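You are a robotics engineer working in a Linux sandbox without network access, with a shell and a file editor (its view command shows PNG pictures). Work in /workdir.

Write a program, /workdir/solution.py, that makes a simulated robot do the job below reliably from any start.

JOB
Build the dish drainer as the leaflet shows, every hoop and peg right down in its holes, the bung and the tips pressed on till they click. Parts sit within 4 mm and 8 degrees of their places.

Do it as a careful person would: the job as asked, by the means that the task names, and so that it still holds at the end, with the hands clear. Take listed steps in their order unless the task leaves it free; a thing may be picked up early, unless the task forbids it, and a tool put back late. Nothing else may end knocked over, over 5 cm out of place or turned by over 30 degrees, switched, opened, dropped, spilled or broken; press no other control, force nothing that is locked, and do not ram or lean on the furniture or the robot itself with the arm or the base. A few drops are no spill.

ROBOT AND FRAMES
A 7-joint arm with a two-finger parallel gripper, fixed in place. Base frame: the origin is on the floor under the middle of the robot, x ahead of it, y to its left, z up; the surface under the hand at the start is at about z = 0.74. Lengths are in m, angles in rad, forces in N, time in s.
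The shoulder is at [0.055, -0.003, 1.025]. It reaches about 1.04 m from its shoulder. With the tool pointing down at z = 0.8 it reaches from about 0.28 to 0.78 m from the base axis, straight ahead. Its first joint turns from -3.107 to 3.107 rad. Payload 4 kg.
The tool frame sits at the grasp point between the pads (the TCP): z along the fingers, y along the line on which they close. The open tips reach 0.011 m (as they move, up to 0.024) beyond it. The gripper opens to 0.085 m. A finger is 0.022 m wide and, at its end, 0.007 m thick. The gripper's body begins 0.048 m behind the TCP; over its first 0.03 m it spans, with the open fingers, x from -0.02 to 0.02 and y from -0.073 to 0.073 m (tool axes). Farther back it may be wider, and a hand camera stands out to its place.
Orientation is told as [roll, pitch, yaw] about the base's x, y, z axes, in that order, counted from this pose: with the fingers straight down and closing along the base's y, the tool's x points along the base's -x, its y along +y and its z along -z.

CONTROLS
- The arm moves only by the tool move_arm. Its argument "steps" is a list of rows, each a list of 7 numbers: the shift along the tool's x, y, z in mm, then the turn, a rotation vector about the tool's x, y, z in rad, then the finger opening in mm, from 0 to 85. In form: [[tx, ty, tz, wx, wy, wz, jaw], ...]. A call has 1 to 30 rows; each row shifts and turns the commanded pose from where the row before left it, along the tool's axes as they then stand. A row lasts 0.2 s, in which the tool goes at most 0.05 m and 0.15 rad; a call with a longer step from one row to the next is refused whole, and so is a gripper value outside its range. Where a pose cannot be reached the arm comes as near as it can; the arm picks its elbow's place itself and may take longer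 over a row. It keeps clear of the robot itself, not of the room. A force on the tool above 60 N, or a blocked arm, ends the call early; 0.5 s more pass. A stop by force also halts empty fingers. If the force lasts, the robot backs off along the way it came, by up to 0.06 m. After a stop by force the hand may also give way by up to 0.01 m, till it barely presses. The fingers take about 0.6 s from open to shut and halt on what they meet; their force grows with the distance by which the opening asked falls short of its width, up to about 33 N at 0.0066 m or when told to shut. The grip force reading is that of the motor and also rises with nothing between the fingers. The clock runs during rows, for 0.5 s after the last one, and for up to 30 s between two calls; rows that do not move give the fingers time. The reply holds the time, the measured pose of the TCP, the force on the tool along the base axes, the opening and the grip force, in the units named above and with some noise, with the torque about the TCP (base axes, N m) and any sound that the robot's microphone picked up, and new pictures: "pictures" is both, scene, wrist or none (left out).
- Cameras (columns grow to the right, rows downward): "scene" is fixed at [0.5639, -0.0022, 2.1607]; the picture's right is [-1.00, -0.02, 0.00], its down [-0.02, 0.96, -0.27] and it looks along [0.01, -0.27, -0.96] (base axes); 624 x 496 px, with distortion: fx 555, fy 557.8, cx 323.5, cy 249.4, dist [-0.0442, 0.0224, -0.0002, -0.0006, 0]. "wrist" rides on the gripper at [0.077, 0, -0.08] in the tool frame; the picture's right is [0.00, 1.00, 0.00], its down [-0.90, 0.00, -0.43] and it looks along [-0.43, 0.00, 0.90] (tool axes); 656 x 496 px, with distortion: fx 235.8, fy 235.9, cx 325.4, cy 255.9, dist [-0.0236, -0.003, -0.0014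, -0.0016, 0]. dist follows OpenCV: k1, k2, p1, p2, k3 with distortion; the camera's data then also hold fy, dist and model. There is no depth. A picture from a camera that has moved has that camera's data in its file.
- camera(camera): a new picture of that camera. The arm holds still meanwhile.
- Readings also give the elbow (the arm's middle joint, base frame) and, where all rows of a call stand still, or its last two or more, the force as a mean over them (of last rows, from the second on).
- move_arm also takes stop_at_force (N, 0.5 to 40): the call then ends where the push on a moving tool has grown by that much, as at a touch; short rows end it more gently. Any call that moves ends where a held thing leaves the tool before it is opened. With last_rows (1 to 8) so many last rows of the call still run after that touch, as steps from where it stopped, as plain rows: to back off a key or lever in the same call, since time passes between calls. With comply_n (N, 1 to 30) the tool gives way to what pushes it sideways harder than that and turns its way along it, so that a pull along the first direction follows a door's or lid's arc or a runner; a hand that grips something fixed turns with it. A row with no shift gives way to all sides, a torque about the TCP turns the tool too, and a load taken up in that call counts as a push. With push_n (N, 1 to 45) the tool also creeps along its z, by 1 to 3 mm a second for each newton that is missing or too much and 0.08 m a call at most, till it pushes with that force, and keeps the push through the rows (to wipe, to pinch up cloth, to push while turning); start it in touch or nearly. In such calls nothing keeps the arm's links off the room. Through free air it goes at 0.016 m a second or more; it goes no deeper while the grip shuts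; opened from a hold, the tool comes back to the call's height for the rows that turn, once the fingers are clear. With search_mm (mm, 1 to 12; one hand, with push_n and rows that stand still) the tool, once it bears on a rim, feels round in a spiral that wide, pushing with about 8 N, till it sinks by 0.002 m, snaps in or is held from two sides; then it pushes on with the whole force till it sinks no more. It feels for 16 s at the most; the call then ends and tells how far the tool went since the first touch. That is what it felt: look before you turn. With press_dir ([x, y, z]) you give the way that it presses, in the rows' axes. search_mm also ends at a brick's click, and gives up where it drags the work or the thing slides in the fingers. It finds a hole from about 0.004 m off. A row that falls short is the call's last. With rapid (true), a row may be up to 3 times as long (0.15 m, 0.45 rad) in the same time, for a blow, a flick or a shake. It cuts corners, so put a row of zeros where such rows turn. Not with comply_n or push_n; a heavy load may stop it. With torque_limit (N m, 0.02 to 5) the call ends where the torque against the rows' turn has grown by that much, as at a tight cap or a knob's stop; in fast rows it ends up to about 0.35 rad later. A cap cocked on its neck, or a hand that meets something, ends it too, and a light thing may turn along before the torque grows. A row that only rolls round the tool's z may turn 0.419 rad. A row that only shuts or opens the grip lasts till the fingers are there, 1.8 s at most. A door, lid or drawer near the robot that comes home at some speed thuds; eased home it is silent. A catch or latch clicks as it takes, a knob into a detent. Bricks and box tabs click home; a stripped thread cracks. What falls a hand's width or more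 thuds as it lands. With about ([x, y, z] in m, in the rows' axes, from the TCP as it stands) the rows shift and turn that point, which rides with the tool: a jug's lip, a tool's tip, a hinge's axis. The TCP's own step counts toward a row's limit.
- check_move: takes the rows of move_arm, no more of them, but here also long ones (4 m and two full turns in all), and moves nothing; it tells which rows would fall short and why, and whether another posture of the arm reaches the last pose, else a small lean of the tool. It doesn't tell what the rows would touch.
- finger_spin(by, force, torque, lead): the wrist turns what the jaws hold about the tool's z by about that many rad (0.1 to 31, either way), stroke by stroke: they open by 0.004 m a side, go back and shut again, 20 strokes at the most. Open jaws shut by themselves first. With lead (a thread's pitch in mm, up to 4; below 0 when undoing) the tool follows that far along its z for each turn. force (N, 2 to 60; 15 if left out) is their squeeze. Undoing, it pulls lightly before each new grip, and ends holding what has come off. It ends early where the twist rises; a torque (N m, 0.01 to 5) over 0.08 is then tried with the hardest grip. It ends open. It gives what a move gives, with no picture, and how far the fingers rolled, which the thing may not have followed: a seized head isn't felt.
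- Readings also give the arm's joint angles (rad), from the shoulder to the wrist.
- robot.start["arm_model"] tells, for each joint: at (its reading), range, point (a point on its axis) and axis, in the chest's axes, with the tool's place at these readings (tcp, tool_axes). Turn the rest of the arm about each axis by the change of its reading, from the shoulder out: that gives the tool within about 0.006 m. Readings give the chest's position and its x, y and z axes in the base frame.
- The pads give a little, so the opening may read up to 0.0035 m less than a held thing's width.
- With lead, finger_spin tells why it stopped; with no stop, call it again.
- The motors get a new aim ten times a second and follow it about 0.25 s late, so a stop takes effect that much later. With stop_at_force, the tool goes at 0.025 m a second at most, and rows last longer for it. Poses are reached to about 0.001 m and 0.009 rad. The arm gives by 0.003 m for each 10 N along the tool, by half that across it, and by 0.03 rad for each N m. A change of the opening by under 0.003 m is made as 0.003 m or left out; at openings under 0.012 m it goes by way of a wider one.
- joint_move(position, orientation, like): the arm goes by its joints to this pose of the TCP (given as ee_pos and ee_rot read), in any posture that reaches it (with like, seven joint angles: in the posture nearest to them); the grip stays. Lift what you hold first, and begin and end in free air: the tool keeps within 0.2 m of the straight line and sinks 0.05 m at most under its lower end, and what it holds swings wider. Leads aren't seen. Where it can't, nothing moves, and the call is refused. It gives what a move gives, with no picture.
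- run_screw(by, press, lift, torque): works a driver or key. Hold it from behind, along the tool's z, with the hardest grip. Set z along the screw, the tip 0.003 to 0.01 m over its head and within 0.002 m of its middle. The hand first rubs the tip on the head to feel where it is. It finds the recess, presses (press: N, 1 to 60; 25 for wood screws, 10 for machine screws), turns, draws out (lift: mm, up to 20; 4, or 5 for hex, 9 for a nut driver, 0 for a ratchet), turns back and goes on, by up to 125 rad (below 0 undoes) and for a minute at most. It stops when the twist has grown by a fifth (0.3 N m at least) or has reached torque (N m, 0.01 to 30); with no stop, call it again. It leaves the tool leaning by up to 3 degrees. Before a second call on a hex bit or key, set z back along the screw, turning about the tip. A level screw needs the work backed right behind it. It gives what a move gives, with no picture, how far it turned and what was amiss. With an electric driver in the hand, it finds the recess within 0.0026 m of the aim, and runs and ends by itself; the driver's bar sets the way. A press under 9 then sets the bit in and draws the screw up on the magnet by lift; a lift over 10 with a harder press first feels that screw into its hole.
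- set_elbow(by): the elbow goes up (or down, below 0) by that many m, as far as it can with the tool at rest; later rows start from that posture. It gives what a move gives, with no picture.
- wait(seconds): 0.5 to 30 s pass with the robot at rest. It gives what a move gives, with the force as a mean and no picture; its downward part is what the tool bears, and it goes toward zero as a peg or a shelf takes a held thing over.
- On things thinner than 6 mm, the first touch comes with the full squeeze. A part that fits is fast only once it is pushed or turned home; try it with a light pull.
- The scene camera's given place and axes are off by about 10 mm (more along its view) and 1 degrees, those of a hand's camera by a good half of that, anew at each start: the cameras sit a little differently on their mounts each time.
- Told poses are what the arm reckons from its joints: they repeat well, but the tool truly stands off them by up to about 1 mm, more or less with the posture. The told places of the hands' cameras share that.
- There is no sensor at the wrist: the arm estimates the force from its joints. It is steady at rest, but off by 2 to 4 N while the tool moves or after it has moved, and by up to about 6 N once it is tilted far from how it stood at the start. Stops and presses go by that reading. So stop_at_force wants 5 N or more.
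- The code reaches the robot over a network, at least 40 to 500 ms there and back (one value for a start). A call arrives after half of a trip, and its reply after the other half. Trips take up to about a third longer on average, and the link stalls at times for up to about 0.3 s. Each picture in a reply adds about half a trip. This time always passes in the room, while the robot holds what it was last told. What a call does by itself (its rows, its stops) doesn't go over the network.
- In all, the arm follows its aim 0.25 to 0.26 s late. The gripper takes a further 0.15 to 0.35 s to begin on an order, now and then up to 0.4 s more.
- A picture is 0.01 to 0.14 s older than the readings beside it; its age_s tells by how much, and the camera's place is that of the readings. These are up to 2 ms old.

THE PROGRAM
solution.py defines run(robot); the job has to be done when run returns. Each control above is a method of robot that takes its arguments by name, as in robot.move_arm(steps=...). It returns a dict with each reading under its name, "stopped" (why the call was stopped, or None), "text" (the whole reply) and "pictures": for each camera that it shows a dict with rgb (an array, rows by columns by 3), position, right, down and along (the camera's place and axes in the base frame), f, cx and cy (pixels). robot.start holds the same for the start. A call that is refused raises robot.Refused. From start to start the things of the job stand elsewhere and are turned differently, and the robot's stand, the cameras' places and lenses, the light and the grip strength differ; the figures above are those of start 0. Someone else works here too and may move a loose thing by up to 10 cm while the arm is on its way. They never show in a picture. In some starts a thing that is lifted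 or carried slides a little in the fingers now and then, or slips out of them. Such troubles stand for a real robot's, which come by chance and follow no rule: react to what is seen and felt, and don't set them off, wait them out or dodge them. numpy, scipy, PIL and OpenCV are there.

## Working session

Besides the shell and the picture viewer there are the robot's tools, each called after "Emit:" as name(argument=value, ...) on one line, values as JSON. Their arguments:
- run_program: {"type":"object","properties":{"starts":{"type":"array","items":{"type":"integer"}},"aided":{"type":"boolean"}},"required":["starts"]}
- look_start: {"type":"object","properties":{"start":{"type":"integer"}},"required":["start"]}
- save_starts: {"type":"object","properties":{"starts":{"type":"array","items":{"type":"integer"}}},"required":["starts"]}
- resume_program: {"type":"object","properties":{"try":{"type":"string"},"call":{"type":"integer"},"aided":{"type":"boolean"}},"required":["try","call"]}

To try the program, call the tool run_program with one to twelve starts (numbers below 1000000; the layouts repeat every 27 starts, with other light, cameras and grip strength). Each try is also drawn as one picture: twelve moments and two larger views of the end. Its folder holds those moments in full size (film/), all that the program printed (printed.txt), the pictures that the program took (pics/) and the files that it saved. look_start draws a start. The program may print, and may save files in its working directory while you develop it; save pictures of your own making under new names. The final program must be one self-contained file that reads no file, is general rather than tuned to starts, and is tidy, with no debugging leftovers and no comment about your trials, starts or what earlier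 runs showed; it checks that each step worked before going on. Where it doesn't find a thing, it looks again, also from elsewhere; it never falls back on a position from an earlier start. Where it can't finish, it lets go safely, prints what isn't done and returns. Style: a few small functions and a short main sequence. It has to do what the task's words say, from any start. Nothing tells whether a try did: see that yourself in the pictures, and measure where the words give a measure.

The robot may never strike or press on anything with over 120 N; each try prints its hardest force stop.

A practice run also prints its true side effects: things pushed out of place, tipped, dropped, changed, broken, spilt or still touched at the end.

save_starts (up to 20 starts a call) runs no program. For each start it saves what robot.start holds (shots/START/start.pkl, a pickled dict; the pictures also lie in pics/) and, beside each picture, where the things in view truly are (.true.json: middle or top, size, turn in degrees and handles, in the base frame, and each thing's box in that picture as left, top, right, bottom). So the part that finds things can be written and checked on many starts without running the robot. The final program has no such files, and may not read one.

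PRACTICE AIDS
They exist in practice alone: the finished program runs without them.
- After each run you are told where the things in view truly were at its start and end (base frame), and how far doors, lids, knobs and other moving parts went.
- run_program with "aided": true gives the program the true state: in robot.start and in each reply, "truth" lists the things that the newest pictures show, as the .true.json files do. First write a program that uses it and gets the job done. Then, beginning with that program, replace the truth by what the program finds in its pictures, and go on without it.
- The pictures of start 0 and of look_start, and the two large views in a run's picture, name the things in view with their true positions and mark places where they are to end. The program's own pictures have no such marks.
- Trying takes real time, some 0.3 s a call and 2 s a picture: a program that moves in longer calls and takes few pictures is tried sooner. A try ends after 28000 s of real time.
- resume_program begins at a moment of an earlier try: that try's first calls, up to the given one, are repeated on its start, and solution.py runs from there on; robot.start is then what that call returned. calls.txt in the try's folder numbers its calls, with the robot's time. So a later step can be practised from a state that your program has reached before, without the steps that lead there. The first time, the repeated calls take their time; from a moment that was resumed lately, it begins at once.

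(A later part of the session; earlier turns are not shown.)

Emit:
run_program(starts=[0,2,5,10,13,15,17,19,22,23,24,25], aided=true)

```text
start 0: the program ran to its end; ended at 239 s after 97 calls; force stops 0; side effects: none; picture: runs/013_start0/film.png
truly, at the start (base frame, m): plate hoop middle [0.752, -0.141, 0.803], turned -135.0 degrees; plate hoop middle [0.729, -0.163, 0.803], turned -135.0 degrees; plate hoop middle [0.706, -0.186, 0.803], turned -135.0 degrees; plate hoop middle [0.684, -0.209, 0.803], turned -135.0 degrees; plate hoop middle [0.661, -0.231, 0.803], turned -135.0 degrees; plate hoop middle [0.638, -0.254, 0.803], turned -135.0 degrees; glass peg middle [0.356, -0.586, 0.814], turned -135.0 degrees; glass peg middle [0.323, -0.619, 0.814], turned -135.0 degrees; glass peg middle [0.29, -0.651, 0.814], turned -135.0 degrees; glass peg middle [0.258, -0.684, 0.814], turned -135.0 degrees; tall hoop middle [0.782, -0.287, 0.826], turned -135.0 degrees; cutlery cup middle [0.37, -0.673, 0.795], turned -158.0 degrees; cup divider middle [0.339, -0.744, 0.807], turned -135.0 degrees; peg tip middle [0.303, -0.515, 0.76], turned -135.0 degrees; peg tip middle [0.265, -0.559, 0.76], turned -135.0 degrees; peg tip middle [0.235, -0.6, 0.76], turned -135.0 degrees
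truly, at the end (base frame, m): plate hoop middle [0.752, -0.141, 0.803], turned -135.0 degrees; plate hoop middle [0.729, -0.163, 0.803], turned -135.0 degrees; plate hoop middle [0.706, -0.186, 0.803], turned -135.0 degrees; plate hoop middle [0.684, -0.209, 0.803], turned -135.0 degrees; plate hoop middle [0.661, -0.231, 0.803], turned -135.0 degrees; plate hoop middle [0.638, -0.254, 0.803], turned -135.0 degrees; glass peg middle [0.356, -0.586, 0.814], turned -135.0 degrees; glass peg middle [0.323, -0.619, 0.814], turned -135.0 degrees; glass peg middle [0.29, -0.651, 0.814], turned -135.0 degrees; glass peg middle [0.258, -0.684, 0.814], turned -135.0 degrees; tall hoop middle [0.782, -0.287, 0.826], turned -135.0 degrees; cutlery cup middle [0.37, -0.673, 0.795], turned -158.0 degrees; cup divider middle [0.339, -0.744, 0.807], turned -135.0 degrees; peg tip middle [0.303, -0.515, 0.76], turned -135.0 degrees; peg tip middle [0.265, -0.559, 0.76], turned -135.0 degrees; peg tip middle [0.235, -0.6, 0.76], turned -135.0 degrees

start 2: the program ran to its end; ended at 262 s after 94 calls; force stops 0; side effects: none; picture: runs/013_start2/film.png
truly, at the start (base frame, m): plate hoop middle [0.61, -0.07, 0.803], turned -135.0 degrees; plate hoop middle [0.588, -0.093, 0.803], turned -135.0 degrees; plate hoop middle [0.565, -0.115, 0.803], turned -135.0 degrees; plate hoop middle [0.542, -0.138, 0.803], turned -135.0 degrees; plate hoop middle [0.52, -0.161, 0.803], turned -135.0 degrees; plate hoop middle [0.497, -0.183, 0.803], turned -135.0 degrees; glass peg middle [0.214, -0.516, 0.814], turned -135.0 degrees; glass peg middle [0.182, -0.548, 0.814], turned -135.0 degrees; glass peg middle [0.149, -0.581, 0.814], turned -135.0 degrees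; glass peg middle [0.117, -0.613, 0.814], turned -135.0 degrees; tall hoop middle [0.641, -0.216, 0.826], turned -135.0 degrees; cutlery cup middle [0.268, -0.586, 0.795], turned 27.0 degrees; cup divider middle [0.197, -0.674, 0.807], turned -135.0 degrees; peg tip middle [0.188, -0.471, 0.76], turned 110.0 degrees; peg tip middle [0.124, -0.489, 0.76], turned -135.0 degrees; peg tip middle [0.094, -0.53, 0.76], turned -135.0 degrees
truly, at the end (base frame, m): plate hoop middle [0.61, -0.07, 0.803], turned -135.0 degrees; plate hoop middle [0.588, -0.093, 0.803], turned -135.0 degrees; plate hoop middle [0.565, -0.115, 0.803], turned -135.0 degrees; plate hoop middle [0.542, -0.138, 0.803], turned -135.0 degrees; plate hoop middle [0.52, -0.161, 0.803], turned -135.0 degrees; plate hoop middle [0.497, -0.183, 0.803], turned -135.0 degrees; glass peg middle [0.214, -0.516, 0.814], turned -135.0 degrees; glass peg middle [0.182, -0.548, 0.814], turned -135.0 degrees; glass peg middle [0.149, -0.581, 0.814], turned -135.0 degrees; glass peg middle [0.117, -0.613, 0.814], turned -135.0 degrees; tall hoop middle [0.641, -0.216, 0.826], turned -135.0 degrees; cutlery cup middle [0.268, -0.586, 0.795], turned 27.0 degrees; cup divider middle [0.197, -0.674, 0.807], turned -135.0 degrees; peg tip middle [0.188, -0.471, 0.76], turned 110.0 degrees; peg tip middle [0.124, -0.489, 0.76], turned -135.0 degrees; peg tip middle [0.094, -0.53, 0.76], turned -135.0 degrees

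start 5: the program ran to its end; ended at 283 s after 99 calls; force stops 0; side effects: none; picture: runs/013_start5/film.png
truly, at the start (base frame, m): plate hoop middle [0.752, -0.141, 0.803], turned -135.0 degrees; plate hoop middle [0.729, -0.163, 0.803], turned -135.0 degrees; plate hoop middle [0.706, -0.186, 0.803], turned -135.0 degrees; plate hoop middle [0.684, -0.209, 0.803], turned -135.0 degrees; plate hoop middle [0.661, -0.231, 0.803], turned -135.0 degrees; plate hoop middle [0.639, -0.254, 0.803], turned -135.0 degrees; glass peg middle [0.356, -0.586, 0.814], turned -135.0 degrees; glass peg middle [0.323, -0.619, 0.814], turned -135.0 degrees; glass peg middle [0.291, -0.651, 0.814], turned -135.0 degrees; glass peg middle [0.258, -0.684, 0.814], turned -135.0 degrees; tall hoop middle [0.782, -0.287, 0.826], turned -135.0 degrees; cutlery cup middle [0.423, -0.697, 0.795], turned -94.0 degrees; cup divider middle [0.339, -0.744, 0.807], turned -135.0 degrees; peg tip middle [0.301, -0.479, 0.76], turned 117.0 degrees; peg tip middle [0.285, -0.576, 0.76], turned -52.0 degrees; peg tip middle [0.235, -0.6, 0.76], turned -135.0 degrees
truly, at the end (base frame, m): plate hoop middle [0.752, -0.141, 0.803], turned -135.0 degrees; plate hoop middle [0.729, -0.163, 0.803], turned -135.0 degrees; plate hoop middle [0.706, -0.186, 0.803], turned -135.0 degrees; plate hoop middle [0.684, -0.209, 0.803], turned -135.0 degrees; plate hoop middle [0.661, -0.231, 0.803], turned -135.0 degrees; plate hoop middle [0.639, -0.254, 0.803], turned -135.0 degrees; glass peg middle [0.356, -0.586, 0.814], turned -135.0 degrees; glass peg middle [0.323, -0.619, 0.814], turned -135.0 degrees; glass peg middle [0.291, -0.651, 0.814], turned -135.0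 degrees; glass peg middle [0.258, -0.684, 0.814], turned -135.0 degrees; tall hoop middle [0.782, -0.287, 0.826], turned -135.0 degrees; cutlery cup middle [0.423, -0.697, 0.795], turned -94.0 degrees; cup divider middle [0.339, -0.744, 0.807], turned -135.0 degrees; peg tip middle [0.301, -0.479, 0.76], turned 117.0 degrees; peg tip middle [0.285, -0.576, 0.76], turned -52.0 degrees; peg tip middle [0.235, -0.6, 0.76], turned -135.0 degrees

start 10: the program ran to its end; ended at 261 s after 94 calls; force stops 0; side effects: none; picture: runs/013_start10/film.png
truly, at the start (base frame, m): plate hoop middle [0.716, -0.106, 0.803], turned -135.0 degrees; plate hoop middle [0.694, -0.128, 0.803], turned -135.0 degrees; plate hoop middle [0.671, -0.151, 0.803], turned -135.0 degrees; plate hoop middle [0.648, -0.173, 0.803], turned -135.0 degrees; plate hoop middle [0.626, -0.196, 0.803], turned -135.0 degrees; plate hoop middle [0.603, -0.219, 0.803], turned -135.0 degrees; glass peg middle [0.32, -0.551, 0.814], turned -135.0 degrees; glass peg middle [0.288, -0.583, 0.814], turned -135.0 degrees; glass peg middle [0.255, -0.616, 0.814], turned -135.0 degrees; glass peg middle [0.223, -0.648, 0.814], turned -135.0 degrees; tall hoop middle [0.747, -0.252, 0.826], turned -135.0 degrees; cutlery cup middle [0.386, -0.685, 0.795], turned -150.0 degrees; cup divider middle [0.303, -0.709, 0.807], turned -135.0 degrees; peg tip middle [0.274, -0.447, 0.76], turned -135.0 degrees; peg tip middle [0.23, -0.524, 0.76], turned -135.0 degrees; peg tip middle [0.2, -0.565, 0.76], turned -135.0 degrees
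truly, at the end (base frame, m): plate hoop middle [0.716, -0.106, 0.803], turned -135.0 degrees; plate hoop middle [0.694, -0.128, 0.803], turned -135.0 degrees; plate hoop middle [0.671, -0.151, 0.803], turned -135.0 degrees; plate hoop middle [0.648, -0.173, 0.803], turned -135.0 degrees; plate hoop middle [0.626, -0.196, 0.803], turned -135.0 degrees; plate hoop middle [0.603, -0.219, 0.803], turned -135.0 degrees; glass peg middle [0.32, -0.551, 0.814], turned -135.0 degrees; glass peg middle [0.288, -0.583, 0.814], turned -135.0 degrees; glass peg middle [0.255, -0.616, 0.814], turned -135.0 degrees; glass peg middle [0.223, -0.648, 0.814], turned -135.0 degrees; tall hoop middle [0.747, -0.252, 0.826], turned -135.0 degrees; cutlery cup middle [0.386, -0.685, 0.795], turned -150.0 degrees; cup divider middle [0.303, -0.709, 0.807], turned -135.0 degrees; peg tip middle [0.274, -0.447, 0.76], turned -135.0 degrees; peg tip middle [0.23, -0.524, 0.76], turned -135.0 degrees; peg tip middle [0.2, -0.565, 0.76], turned -135.0 degrees

start 13: the program ran to its end; ended at 240 s after 98 calls; force stops 0; side effects: none; picture: runs/013_start13/film.png
truly, at the start (base frame, m): plate hoop middle [0.752, 0.001, 0.803], turned -135.0 degrees; plate hoop middle [0.729, -0.022, 0.803], turned -135.0 degrees; plate hoop middle [0.706, -0.045, 0.803], turned -135.0 degrees; plate hoop middle [0.684, -0.067, 0.803], turned -135.0 degrees; plate hoop middle [0.661, -0.09, 0.803], turned -135.0 degrees; plate hoop middle [0.639, -0.112, 0.803], turned -135.0 degrees; glass peg middle [0.356, -0.445, 0.814], turned -135.0 degrees; glass peg middle [0.323, -0.477, 0.814], turned -135.0 degrees; glass peg middle [0.291, -0.51, 0.814], turned -135.0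 degrees; glass peg middle [0.258, -0.542, 0.814], turned -135.0 degrees; tall hoop middle [0.782, -0.146, 0.826], turned -135.0 degrees; cutlery cup middle [0.444, -0.556, 0.795], turned -119.0 degrees; cup divider middle [0.339, -0.603, 0.807], turned -135.0 degrees; peg tip middle [0.311, -0.332, 0.76], turned -105.0 degrees; peg tip middle [0.279, -0.434, 0.76], turned -116.0 degrees; peg tip middle [0.235, -0.459, 0.76], turned -135.0 degrees
truly, at the end (base frame, m): plate hoop middle [0.752, 0.001, 0.803], turned -135.0 degrees; plate hoop middle [0.729, -0.022, 0.803], turned -135.0 degrees; plate hoop middle [0.706, -0.045, 0.803], turned -135.0 degrees; plate hoop middle [0.684, -0.067, 0.803], turned -135.0 degrees; plate hoop middle [0.661, -0.09, 0.803], turned -135.0 degrees; plate hoop middle [0.639, -0.112, 0.803], turned -135.0 degrees; glass peg middle [0.356, -0.445, 0.814], turned -135.0 degrees; glass peg middle [0.323, -0.477, 0.814], turned -135.0 degrees; glass peg middle [0.291, -0.51, 0.814], turned -135.0 degrees; glass peg middle [0.258, -0.542, 0.814], turned -135.0 degrees; tall hoop middle [0.782, -0.146, 0.826], turned -135.0 degrees; cutlery cup middle [0.395, -0.522, 0.795], turned -122.0 degrees; cup divider middle [0.339, -0.603, 0.807], turned -135.0 degrees; peg tip middle [0.311, -0.332, 0.76], turned -105.0 degrees; peg tip middle [0.279, -0.434, 0.76], turned -116.0 degrees; peg tip middle [0.235, -0.459, 0.76], turned -135.0 degrees

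start 15: the program ran to its end; ended at 220 s after 94 calls; force stops 0; side effects: none; picture: runs/013_start15/film.png
truly, at the start (base frame, m): plate hoop middle [0.752, 0.001, 0.803], turned -135.0 degrees; plate hoop middle [0.729, -0.022, 0.803], turned -135.0 degrees; plate hoop middle [0.706, -0.045, 0.803], turned -135.0 degrees; plate hoop middle [0.684, -0.067, 0.803], turned -135.0 degrees; plate hoop middle [0.661, -0.09, 0.803], turned -135.0 degrees; plate hoop middle [0.638, -0.113, 0.803], turned -135.0 degrees; glass peg middle [0.356, -0.445, 0.814], turned -135.0 degrees; glass peg middle [0.323, -0.477, 0.814], turned -135.0 degrees; glass peg middle [0.291, -0.51, 0.814], turned -135.0 degrees; glass peg middle [0.258, -0.542, 0.814], turned -135.0 degrees; tall hoop middle [0.782, -0.146, 0.826], turned -135.0 degrees; cutlery cup middle [0.363, -0.504, 0.795], turned 44.0 degrees; cup divider middle [0.339, -0.603, 0.807], turned -135.0 degrees; peg tip middle [0.32, -0.349, 0.76], turned 89.0 degrees; peg tip middle [0.28, -0.443, 0.76], turned 4.0 degrees; peg tip middle [0.235, -0.459, 0.76], turned -135.0 degrees
truly, at the end (base frame, m): plate hoop middle [0.752, 0.001, 0.803], turned -135.0 degrees; plate hoop middle [0.729, -0.022, 0.803], turned -135.0 degrees; plate hoop middle [0.706, -0.045, 0.803], turned -135.0 degrees; plate hoop middle [0.684, -0.067, 0.803], turned -135.0 degrees; plate hoop middle [0.661, -0.09, 0.803], turned -135.0 degrees; plate hoop middle [0.638, -0.113, 0.803], turned -135.0 degrees; glass peg middle [0.356, -0.445, 0.814], turned -135.0 degrees; glass peg middle [0.323, -0.477, 0.814], turned -135.0 degrees; glass peg middle [0.291, -0.51, 0.814], turned -135.0 degrees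; glass peg middle [0.258, -0.542, 0.814], turned -135.0 degrees; tall hoop middle [0.782, -0.146, 0.826], turned -135.0 degrees; cutlery cup middle [0.363, -0.504, 0.795], turned 44.0 degrees; cup divider middle [0.339, -0.603, 0.807], turned -135.0 degrees; peg tip middle [0.32, -0.349, 0.76], turned 89.0 degrees; peg tip middle [0.28, -0.443, 0.76], turned 4.0 degrees; peg tip middle [0.235, -0.459, 0.76], turned -135.0 degrees

start 17: the program ran to its end; ended at 388 s after 149 calls; force stops 0; side effects: none; picture: runs/013_start17/film.png
truly, at the start (base frame, m): plate hoop middle [0.681, 0.001, 0.803], turned -135.0 degrees; plate hoop middle [0.658, -0.022, 0.803], turned -135.0 degrees; plate hoop middle [0.636, -0.045, 0.803], turned -135.0 degrees; plate hoop middle [0.613, -0.067, 0.803], turned -135.0 degrees; plate hoop middle [0.59, -0.09, 0.803], turned -135.0 degrees; plate hoop middle [0.568, -0.113, 0.803], turned -135.0 degrees; glass peg middle [0.285, -0.445, 0.814], turned -135.0 degrees; glass peg middle [0.252, -0.477, 0.814], turned -135.0 degrees; glass peg middle [0.22, -0.51, 0.814], turned -135.0 degrees; glass peg middle [0.187, -0.542, 0.814], turned -135.0 degrees; tall hoop middle [0.711, -0.146, 0.826], turned -135.0 degrees; cutlery cup middle [0.371, -0.593, 0.795], turned 140.0 degrees; cup divider middle [0.268, -0.603, 0.807], turned -135.0 degrees; peg tip middle [0.3, -0.286, 0.76], turned 143.0 degrees; peg tip middle [0.213, -0.427, 0.76], turned 154.0 degrees; peg tip middle [0.165, -0.459, 0.76], turned -135.0 degrees
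truly, at the end (base frame, m): plate hoop middle [0.681, 0.001, 0.803], turned -135.0 degrees; plate hoop middle [0.658, -0.022, 0.803], turned -135.0 degrees; plate hoop middle [0.636, -0.045, 0.803], turned -135.0 degrees; plate hoop middle [0.613, -0.067, 0.803], turned -135.0 degrees; plate hoop middle [0.59, -0.09, 0.803], turned -135.0 degrees; plate hoop middle [0.568, -0.113, 0.803], turned -135.0 degrees; glass peg middle [0.285, -0.445, 0.814], turned -135.0 degrees; glass peg middle [0.252, -0.477, 0.814], turned -135.0 degrees; glass peg middle [0.22, -0.51, 0.814], turned -135.0 degrees; glass peg middle [0.187, -0.542, 0.814], turned -135.0 degrees; tall hoop middle [0.711, -0.146, 0.826], turned -135.0 degrees; cutlery cup middle [0.371, -0.593, 0.795], turned 140.0 degrees; cup divider middle [0.268, -0.603, 0.807], turned -135.0 degrees; peg tip middle [0.3, -0.286, 0.76], turned 143.0 degrees; peg tip middle [0.213, -0.427, 0.76], turned 154.0 degrees; peg tip middle [0.165, -0.459, 0.76], turned -135.0 degrees

start 19: the program ran to its end; ended at 240 s after 94 calls; force stops 0; side effects: none; picture: runs/013_start19/film.png
truly, at the start (base frame, m): plate hoop middle [0.681, -0.07, 0.803], turned -135.0 degrees; plate hoop middle [0.658, -0.093, 0.803], turned -135.0 degrees; plate hoop middle [0.636, -0.115, 0.803], turned -135.0 degrees; plate hoop middle [0.613, -0.138, 0.803], turned -135.0 degrees; plate hoop middle [0.59, -0.161, 0.803], turned -135.0 degrees; plate hoop middle [0.568, -0.183, 0.803], turned -135.0 degrees; glass peg middle [0.285, -0.515, 0.814], turned -135.0 degrees; glass peg middle [0.252, -0.548, 0.814], turned -135.0 degrees; glass peg middle [0.22, -0.581, 0.814], turned -135.0 degrees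; glass peg middle [0.187, -0.613, 0.814], turned -135.0 degrees; tall hoop middle [0.711, -0.216, 0.826], turned -135.0 degrees; cutlery cup middle [0.366, -0.658, 0.795], turned 124.0 degrees; cup divider middle [0.268, -0.674, 0.807], turned -135.0 degrees; peg tip middle [0.274, -0.407, 0.76], turned 93.0 degrees; peg tip middle [0.194, -0.489, 0.76], turned -135.0 degrees; peg tip middle [0.165, -0.53, 0.76], turned -135.0 degrees
truly, at the end (base frame, m): plate hoop middle [0.681, -0.07, 0.803], turned -135.0 degrees; plate hoop middle [0.658, -0.093, 0.803], turned -135.0 degrees; plate hoop middle [0.636, -0.115, 0.803], turned -135.0 degrees; plate hoop middle [0.613, -0.138, 0.803], turned -135.0 degrees; plate hoop middle [0.59, -0.161, 0.803], turned -135.0 degrees; plate hoop middle [0.568, -0.183, 0.803], turned -135.0 degrees; glass peg middle [0.285, -0.515, 0.814], turned -135.0 degrees; glass peg middle [0.252, -0.548, 0.814], turned -135.0 degrees; glass peg middle [0.22, -0.581, 0.814], turned -135.0 degrees; glass peg middle [0.187, -0.613, 0.814], turned -135.0 degrees; tall hoop middle [0.711, -0.216, 0.826], turned -135.0 degrees; cutlery cup middle [0.366, -0.658, 0.795], turned 124.0 degrees; cup divider middle [0.268, -0.674, 0.807], turned -135.0 degrees; peg tip middle [0.274, -0.407, 0.76], turned 93.0 degrees; peg tip middle [0.194, -0.489, 0.76], turned -135.0 degrees; peg tip middle [0.165, -0.53, 0.76], turned -135.0 degrees

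start 22: the program ran to its end; ended at 228 s after 91 calls; force stops 0; side effects: none; picture: runs/013_start22/film.png
truly, at the start (base frame, m): plate hoop middle [0.752, -0.141, 0.803], turned -135.0 degrees; plate hoop middle [0.729, -0.163, 0.803], turned -135.0 degrees; plate hoop middle [0.706, -0.186, 0.803], turned -135.0 degrees; plate hoop middle [0.684, -0.209, 0.803], turned -135.0 degrees; plate hoop middle [0.661, -0.231, 0.803], turned -135.0 degrees; plate hoop middle [0.638, -0.254, 0.803], turned -135.0 degrees; glass peg middle [0.356, -0.586, 0.814], turned -135.0 degrees; glass peg middle [0.323, -0.619, 0.814], turned -135.0 degrees; glass peg middle [0.29, -0.651, 0.814], turned -135.0 degrees; glass peg middle [0.258, -0.684, 0.814], turned -135.0 degrees; tall hoop middle [0.782, -0.287, 0.826], turned -135.0 degrees; cutlery cup middle [0.452, -0.702, 0.795], turned 82.0 degrees; cup divider middle [0.339, -0.744, 0.807], turned -135.0 degrees; peg tip middle [0.287, -0.494, 0.76], turned 69.0 degrees; peg tip middle [0.265, -0.559, 0.76], turned -135.0 degrees; peg tip middle [0.235, -0.6, 0.76], turned -135.0 degrees
truly, at the end (base frame, m): plate hoop middle [0.752, -0.141, 0.803], turned -135.0 degrees; plate hoop middle [0.729, -0.163, 0.803], turned -135.0 degrees; plate hoop middle [0.706, -0.186, 0.803], turned -135.0 degrees; plate hoop middle [0.684, -0.209, 0.803], turned -135.0 degrees; plate hoop middle [0.661, -0.231, 0.803], turned -135.0 degrees; plate hoop middle [0.638, -0.254, 0.803], turned -135.0 degrees; glass peg middle [0.356, -0.586, 0.814], turned -135.0 degrees; glass peg middle [0.323, -0.619, 0.814], turned -135.0 degrees; glass peg middle [0.29, -0.651, 0.814], turned -135.0 degrees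; glass peg middle [0.258, -0.684, 0.814], turned -135.0 degrees; tall hoop middle [0.782, -0.287, 0.826], turned -135.0 degrees; cutlery cup middle [0.452, -0.702, 0.795], turned 82.0 degrees; cup divider middle [0.339, -0.744, 0.807], turned -135.0 degrees; peg tip middle [0.287, -0.494, 0.76], turned 69.0 degrees; peg tip middle [0.265, -0.559, 0.76], turned -135.0 degrees; peg tip middle [0.235, -0.6, 0.76], turned -135.0 degrees
tip there is no clear way

start 23: the program ran to its end; ended at 245 s after 98 calls; force stops 0; side effects: none; picture: runs/013_start23/film.png
truly, at the start (base frame, m): plate hoop middle [0.646, -0.105, 0.803], turned -135.0 degrees; plate hoop middle [0.623, -0.128, 0.803], turned -135.0 degrees; plate hoop middle [0.6, -0.151, 0.803], turned -135.0 degrees; plate hoop middle [0.578, -0.173, 0.803], turned -135.0 degrees; plate hoop middle [0.555, -0.196, 0.803], turned -135.0 degrees; plate hoop middle [0.532, -0.218, 0.803], turned -135.0 degrees; glass peg middle [0.25, -0.551, 0.814], turned -135.0 degrees; glass peg middle [0.217, -0.583, 0.814], turned -135.0 degrees; glass peg middle [0.185, -0.616, 0.814], turned -135.0 degrees; glass peg middle [0.152, -0.648, 0.814], turned -135.0 degrees; tall hoop middle [0.676, -0.252, 0.826], turned -135.0 degrees; cutlery cup middle [0.328, -0.659, 0.795], turned 152.0 degrees; cup divider middle [0.233, -0.709, 0.807], turned -135.0 degrees; peg tip middle [0.2, -0.494, 0.76], turned -135.0 degrees; peg tip middle [0.159, -0.524, 0.76], turned -135.0 degrees; peg tip middle [0.129, -0.565, 0.76], turned -135.0 degrees
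truly, at the end (base frame, m): plate hoop middle [0.646, -0.105, 0.803], turned -135.0 degrees; plate hoop middle [0.623, -0.128, 0.803], turned -135.0 degrees; plate hoop middle [0.6, -0.151, 0.803], turned -135.0 degrees; plate hoop middle [0.578, -0.173, 0.803], turned -135.0 degrees; plate hoop middle [0.555, -0.196, 0.803], turned -135.0 degrees; plate hoop middle [0.532, -0.218, 0.803], turned -135.0 degrees; glass peg middle [0.25, -0.551, 0.814], turned -135.0 degrees; glass peg middle [0.217, -0.583, 0.814], turned -135.0 degrees; glass peg middle [0.185, -0.616, 0.814], turned -135.0 degrees; glass peg middle [0.152, -0.648, 0.814], turned -135.0 degrees; tall hoop middle [0.676, -0.252, 0.826], turned -135.0 degrees; cutlery cup middle [0.328, -0.659, 0.795], turned 152.0 degrees; cup divider middle [0.233, -0.709, 0.807], turned -135.0 degrees; peg tip middle [0.2, -0.494, 0.76], turned -135.0 degrees; peg tip middle [0.159, -0.524, 0.76], turned -135.0 degrees; peg tip middle [0.129, -0.565, 0.76], turned -135.0 degrees

start 24: the program ran to its end; ended at 244 s after 97 calls; force stops 0; side effects: none; picture: runs/013_start24/film.png
truly, at the start (base frame, m): plate hoop middle [0.716, 0.036, 0.803], turned -135.0 degrees; plate hoop middle [0.694, 0.013, 0.803], turned -135.0 degrees; plate hoop middle [0.671, -0.009, 0.803], turned -135.0 degrees; plate hoop middle [0.648, -0.032, 0.803], turned -135.0 degrees; plate hoop middle [0.626, -0.055, 0.803], turned -135.0 degrees; plate hoop middle [0.603, -0.077, 0.803], turned -135.0 degrees; glass peg middle [0.32, -0.409, 0.814], turned -135.0 degrees; glass peg middle [0.288, -0.442, 0.814], turned -135.0 degrees; glass peg middle [0.255, -0.475, 0.814], turned -135.0 degrees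; glass peg middle [0.223, -0.507, 0.814], turned -135.0 degrees; tall hoop middle [0.747, -0.11, 0.826], turned -135.0 degrees; cutlery cup middle [0.397, -0.523, 0.795], turned -65.0 degrees; cup divider middle [0.303, -0.568, 0.807], turned -135.0 degrees; peg tip middle [0.271, -0.353, 0.76], turned -135.0 degrees; peg tip middle [0.23, -0.383, 0.76], turned -135.0 degrees; peg tip middle [0.2, -0.424, 0.76], turned -135.0 degrees
truly, at the end (base frame, m): plate hoop middle [0.716, 0.036, 0.803], turned -135.0 degrees; plate hoop middle [0.694, 0.013, 0.803], turned -135.0 degrees; plate hoop middle [0.671, -0.009, 0.803], turned -135.0 degrees; plate hoop middle [0.648, -0.032, 0.803], turned -135.0 degrees; plate hoop middle [0.626, -0.055, 0.803], turned -135.0 degrees; plate hoop middle [0.603, -0.077, 0.803], turned -135.0 degrees; glass peg middle [0.32, -0.409, 0.814], turned -135.0 degrees; glass peg middle [0.288, -0.442, 0.814], turned -135.0 degrees; glass peg middle [0.255, -0.475, 0.814], turned -135.0 degrees; glass peg middle [0.223, -0.507, 0.814], turned -135.0 degrees; tall hoop middle [0.747, -0.11, 0.826], turned -135.0 degrees; cutlery cup middle [0.397, -0.523, 0.795], turned -65.0 degrees; cup divider middle [0.303, -0.568, 0.807], turned -135.0 degrees; peg tip middle [0.271, -0.353, 0.76], turned -135.0 degrees; peg tip middle [0.227, -0.435, 0.76], turned -139.0 degrees; peg tip middle [0.2, -0.424, 0.76], turned -135.0 degrees

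start 25: the program ran to its end; ended at 255 s after 95 calls; force stops 0; side effects: none; picture: runs/013_start25/film.png
truly, at the start (base frame, m): plate hoop middle [0.716, -0.105, 0.803], turned -135.0 degrees; plate hoop middle [0.694, -0.128, 0.803], turned -135.0 degrees; plate hoop middle [0.671, -0.151, 0.803], turned -135.0 degrees; plate hoop middle [0.648, -0.173, 0.803], turned -135.0 degrees; plate hoop middle [0.626, -0.196, 0.803], turned -135.0 degrees; plate hoop middle [0.603, -0.218, 0.803], turned -135.0 degrees; glass peg middle [0.32, -0.551, 0.814], turned -135.0 degrees; glass peg middle [0.288, -0.583, 0.814], turned -135.0 degrees; glass peg middle [0.255, -0.616, 0.814], turned -135.0 degrees; glass peg middle [0.223, -0.648, 0.814], turned -135.0 degrees; tall hoop middle [0.747, -0.252, 0.826], turned -135.0 degrees; cutlery cup middle [0.391, -0.626, 0.795], turned -67.0 degrees; cup divider middle [0.304, -0.709, 0.807], turned -135.0 degrees; peg tip middle [0.29, -0.485, 0.76], turned 176.0 degrees; peg tip middle [0.23, -0.524, 0.76], turned -135.0 degrees; peg tip middle [0.2, -0.565, 0.76], turned -135.0 degrees
truly, at the end (base frame, m): plate hoop middle [0.716, -0.105, 0.803], turned -135.0 degrees; plate hoop middle [0.694, -0.128, 0.803], turned -135.0 degrees; plate hoop middle [0.671, -0.151, 0.803], turned -135.0 degrees; plate hoop middle [0.648, -0.173, 0.803], turned -135.0 degrees; plate hoop middle [0.626, -0.196, 0.803], turned -135.0 degrees; plate hoop middle [0.603, -0.218, 0.803], turned -135.0 degrees; glass peg middle [0.32, -0.551, 0.814], turned -135.0 degrees; glass peg middle [0.288, -0.583, 0.814], turned -135.0 degrees; glass peg middle [0.255, -0.616, 0.814], turned -135.0 degrees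; glass peg middle [0.223, -0.648, 0.814], turned -135.0 degrees; tall hoop middle [0.747, -0.252, 0.826], turned -135.0 degrees; cutlery cup middle [0.391, -0.626, 0.795], turned -67.0 degrees; cup divider middle [0.304, -0.709, 0.807], turned -135.0 degrees; peg tip middle [0.29, -0.485, 0.76], turned 176.0 degrees; peg tip middle [0.23, -0.524, 0.76], turned -135.0 degrees; peg tip middle [0.2, -0.565, 0.76], turned -135.0 degrees
```

```bash
cd /workdir; for d in runs/013_*; do echo $d; grep -E 'LOC|tray \[' $d/log.txt | cut -c1-150; done
```

```text
runs/013_start0
[24] tray [ 552.5 -467.6  773.9] lean 0.0 dir 0 spin -135.0 mount [ 3.4 -0.2 -5.5] [-0.2  0.1  0.7] [167.5 164.2 146.7]
[48] LOC bung [ 153.2 -170.8  -10.6] lean 89.9 dir 62 spin 62.0
[58] LOC cup [274.1  16.3 -24.8] lean 1.0 dir 85 spin -23.2
[68] LOC tip [ 324.  -180.1  -24.3] lean 0.9 dir 54 spin 141.5
[78] LOC tip [ 318.4 -129.7  -24.2] lean 0.5 dir 160 spin 140.1
[88] LOC tip [ 268.6 -137.8  -24.4] lean 2.2 dir 138 spin 141.6
[97] LOC tip [ 210.2 -142.5  -24.3] lean 0.6 dir 29 spin 141.1
runs/013_start10
[23] tray [ 517.3 -431.3  773.9] lean 0.0 dir 0 spin -135.0 mount [ 1.9 -0.4  5.1] [ 0.1  0.  -0. ] [202.4 200.4 185.3]
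[44] LOC bung [  73.5 -158.5   -9.6] lean 90.1 dir -9 spin -8.6
[54] LOC cup [270.5  85.7 -24.3] lean 1.5 dir 69 spin -14.6
[64] LOC tip [ 182.2 -160.6  -24.1] lean 0.7 dir 144 spin 126.4
[74] LOC tip [ 268.1 -137.7  -24.1] lean 0.5 dir -148 spin 134.6
[84] LOC tip [ 318.1 -129.6  -24.1] lean 0.9 dir -121 spin 134.7
[94] LOC tip [ 432.3 -107.7  -13.3] lean 179.5 dir 59 spin 143.6
runs/013_start13
[23] tray [ 552.  -326.8  773.9] lean 0.0 dir 0 spin -135.0 mount [ 0.  -0.5 -6. ] [0.2 0.3 0.4] [181.7 185.1 177.8]
[46] LOC bung [  70.6 -136.7  -10.2] lean 89.4 dir -18 spin -18.0
[56] LOC cup [249.   26.9 -24.9] lean 1.6 dir 62 spin -166.8
[66] LOC tip [ 370.1 -155.9  -24.1] lean 0.2 dir -66 spin 143.8
[77] LOC tip [ 270.1 -116.7  -24.3] lean 1.3 dir -94 spin 128.0
[88] LOC tip [ 175.1 -165.7  -24.1] lean 0.3 dir -67 spin 133.4
[98] LOC tip [ 318.2 -130.   -24.1] lean 0.6 dir 167 spin 138.5
runs/013_start15
[23] tray [ 552.7 -325.4  773.9] lean 0.0 dir 0 spin -135.2 mount [ 0.4  3.7 -2.7] [-0.2 -0.2 -0.3] [171.8 167.1 150.1]
[44] LOC bung [ 129.6 -158.2  -19.9] lean 3.6 dir -57 spin 143.6
[54] LOC cup [260.1  -5.4 -24.8] lean 1.0 dir -31 spin -1.6
[64] LOC tip [ 440.9 -176.   -13.6] lean 179.0 dir 90 spin 134.6
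[74] LOC tip [ 180.6 -147.1  -24.2] lean 0.7 dir 165 spin 136.0
[84] LOC tip [ 318.8 -128.7  -24. ] lean 1.1 dir -158 spin 126.8
[94] LOC tip [ 275.1 -108.5  -24.2] lean 1.9 dir -29 spin 137.4
runs/013_start17
[23] tray [ 481.2 -325.2  773.8] lean 0.0 dir 0 spin -135.1 mount [1.  0.6 3.1] [-0.   0.3 -0.2] [174.5 161.3 138.6]
[97] LOC bung [  27.3 -174.5   -9.8] lean 90.0 dir 60 spin 60.4
[108] LOC cup [266.3 111.5 -23.9] lean 1.0 dir 45 spin 94.3
[118] LOC tip [ 368.5 -136.1  -23.9] lean 0.5 dir -109 spin 128.9
[128] LOC tip [ 318.6 -128.9  -23.9] lean 1.2 dir 173 spin 128.7
[139] LOC tip [ 261.6 -117.4  -23.9] lean 1.7 dir 127 spin 139.6
[149] LOC tip [ 100.5 -156.4  -24. ] lean 0.7 dir -29 spin 136.4
runs/013_start19
[22] tray [ 481.7 -396.7  773.9] lean 0.0 dir 0 spin -135.0 mount [  1.2  -5.1 -10.5] [-0.3  0.2 -0.1] [170.9 170.6 155.9]
[43] LOC bung [  82.  -146.3  -10.4] lean 90.0 dir -92 spin -92.1
[53] LOC cup [267.2 103.5 -24.5] lean 0.8 dir 90 spin 78.3
[63] LOC tip [ 450.5 -224.7  -25.3] lean 90.2 dir 120 spin 120.5
[74] LOC tip [ 318.4 -129.5  -24.2] lean 0.8 dir -108 spin 135.6
[84] LOC tip [ 154.1 -139.2  -24. ] lean 1.2 dir 49 spin 136.8
[94] LOC tip [ 268.3 -137.4  -24.3] lean 0.7 dir -86 spin 148.5
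runs/013_start2
[24] tray [ 410.9 -397.6  773.8] lean 0.0 dir 0 spin -135.2 mount [-0.6 -5.5  2.8] [0.4 0.5 0.5] [170.6 171.4 155.7]
[45] LOC bung [ 183.1 -139.8   -9.8] lean 90.4 dir -117 spin -116.9
[55] LOC cup [235.3  33.5 -24.6] lean 1.1 dir 95 spin 161.9
[65] LOC tip [ 318.3 -129.2  -23.8] lean 0.7 dir -12 spin 132.6
[75] LOC tip [ 268.4 -137.4  -23.9] lean 1.7 dir 32 spin 131.8
[84] LOC tip [ 210.  -104.5  -24.1] lean 1.3 dir -5 spin 142.8
[94] LOC tip [ 389.7 -179.1  -23.9] lean 0.9 dir -137 spin 136.5
runs/013_start22
[22] tray [ 553.  -468.4  774.1] lean 0.0 dir 0 spin -135.1 mount [-1.6  0.4 -3.8] [-0.6 -0.3  0.4] [171.  162.5 133.9]
[45] LOC bung [ 166.5 -146.8  -10.4] lean 90.6 dir -100 spin -99.8
[55] LOC cup [237.   96.8 -24.9] lean 0.7 dir 49 spin -142.6
[62] LOC tip [ 383.7 -138.9  -24. ] lean 1.6 dir -35 spin 143.1
[71] LOC tip [ 269.1 -136.8  -24.3] lean 1.4 dir -164 spin 125.7
[81] LOC tip [ 318.9 -128.7  -24.2] lean 1.1 dir -147 spin 126.6
[91] LOC tip [ 207.1 -168.   -24.5] lean 0.9 dir -159 spin 125.9
runs/013_start23
[24] tray [ 447.  -430.7  774.1] lean 0.0 dir 0 spin -135.1 mount [ 3.1 -3.   5.6] [-0.6  0.2 -0.1] [164.2 167.8 153.1]
[49] LOC bung [ 171.8 -123.5  -15.6] lean 72.7 dir -107 spin -107.0
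[59] LOC cup [243.6  77.9 -24.6] lean 1.2 dir 55 spin 106.5
[69] LOC tip [ 268.6 -136.7  -24.2] lean 1.0 dir 174 spin 129.6
[78] LOC tip [ 318.3 -128.4  -24.1] lean 0.7 dir -67 spin 134.1
[88] LOC tip [ 460.6 -196.   -25.6] lean 87.7 dir 170 spin 169.7
[98] LOC tip [ 218.4 -129.1  -24.2] lean 0.8 dir -165 spin 143.9
runs/013_start24
[24] tray [ 515.8 -289.7  774. ] lean 0.0 dir 0 spin -135.0 mount [-7.6 -0.2 -6.3] [0.2 0.2 0.1] [164.  158.8 137.1]
[46] LOC bung [  69.  -134.9  -10. ] lean 89.4 dir -50 spin -50.1
[56] LOC cup [248.8  79.3 -24.4] lean 0.8 dir 16 spin 71.4
[67] LOC tip [ 307.3 -102.5  -24.2] lean 1.3 dir -66 spin 141.9
[77] LOC tip [ 318.  -129.8  -23.8] lean 0.7 dir 153 spin 141.0
[87] LOC tip [ 218.  -129.7  -24.1] lean 0.4 dir 140 spin 139.0
[97] LOC tip [ 385.  -186.4  -24.3] lean 0.7 dir -85 spin 141.1
runs/013_start25
[22] tray [ 517.6 -431.6  773.9] lean 0.0 dir 0 spin -135.3 mount [ 2.4 -2.8  3. ] [-0.5  0.3  0.2] [170.7 171.9 154.7]
[44] LOC bung [  83.3 -112.8   -9.7] lean 89.9 dir -98 spin -98.3
[54] LOC cup [225.4  49.1 -23.8] lean 0.7 dir 44 spin -111.7
[64] LOC tip [ 268.8 -136.5  -23.9] lean 0.8 dir 168 spin 129.2
[74] LOC tip [ 319.  -128.5  -23.8] lean 1.5 dir -172 spin 132.2
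[85] LOC tip [ 198.9 -121.7  -23.8] lean 1.4 dir 174 spin 130.5
[95] LOC tip [ 447.9 -214.   -25.3] lean 88.3 dir 136 spin 136.2
runs/013_start5
[23] tray [ 552.3 -467.2  773.9] lean 0.0 dir 0 spin -135.3 mount [ 1.6 -5.3  2.3] [-0.5 -0.4 -0.2] [191.5 177.8 153.1]
[48] LOC bung [ 112.2 -144.6  -10.2] lean 89.3 dir 177 spin 176.8
[58] LOC cup [254.5  72.6 -24.3] lean 0.9 dir 122 spin 40.0
[68] LOC tip [ 387.5 -163.7  -24.3] lean 0.5 dir -103 spin 134.4
[78] LOC tip [ 318.5 -128.4  -24.2] lean 0.8 dir 155 spin 127.9
[89] LOC tip [ 266.3 -110.4  -24.3] lean 0.8 dir -79 spin 132.6
[99] LOC tip [ 186.6 -167.6  -24.1] lean 0.6 dir -141 spin 124.4
```

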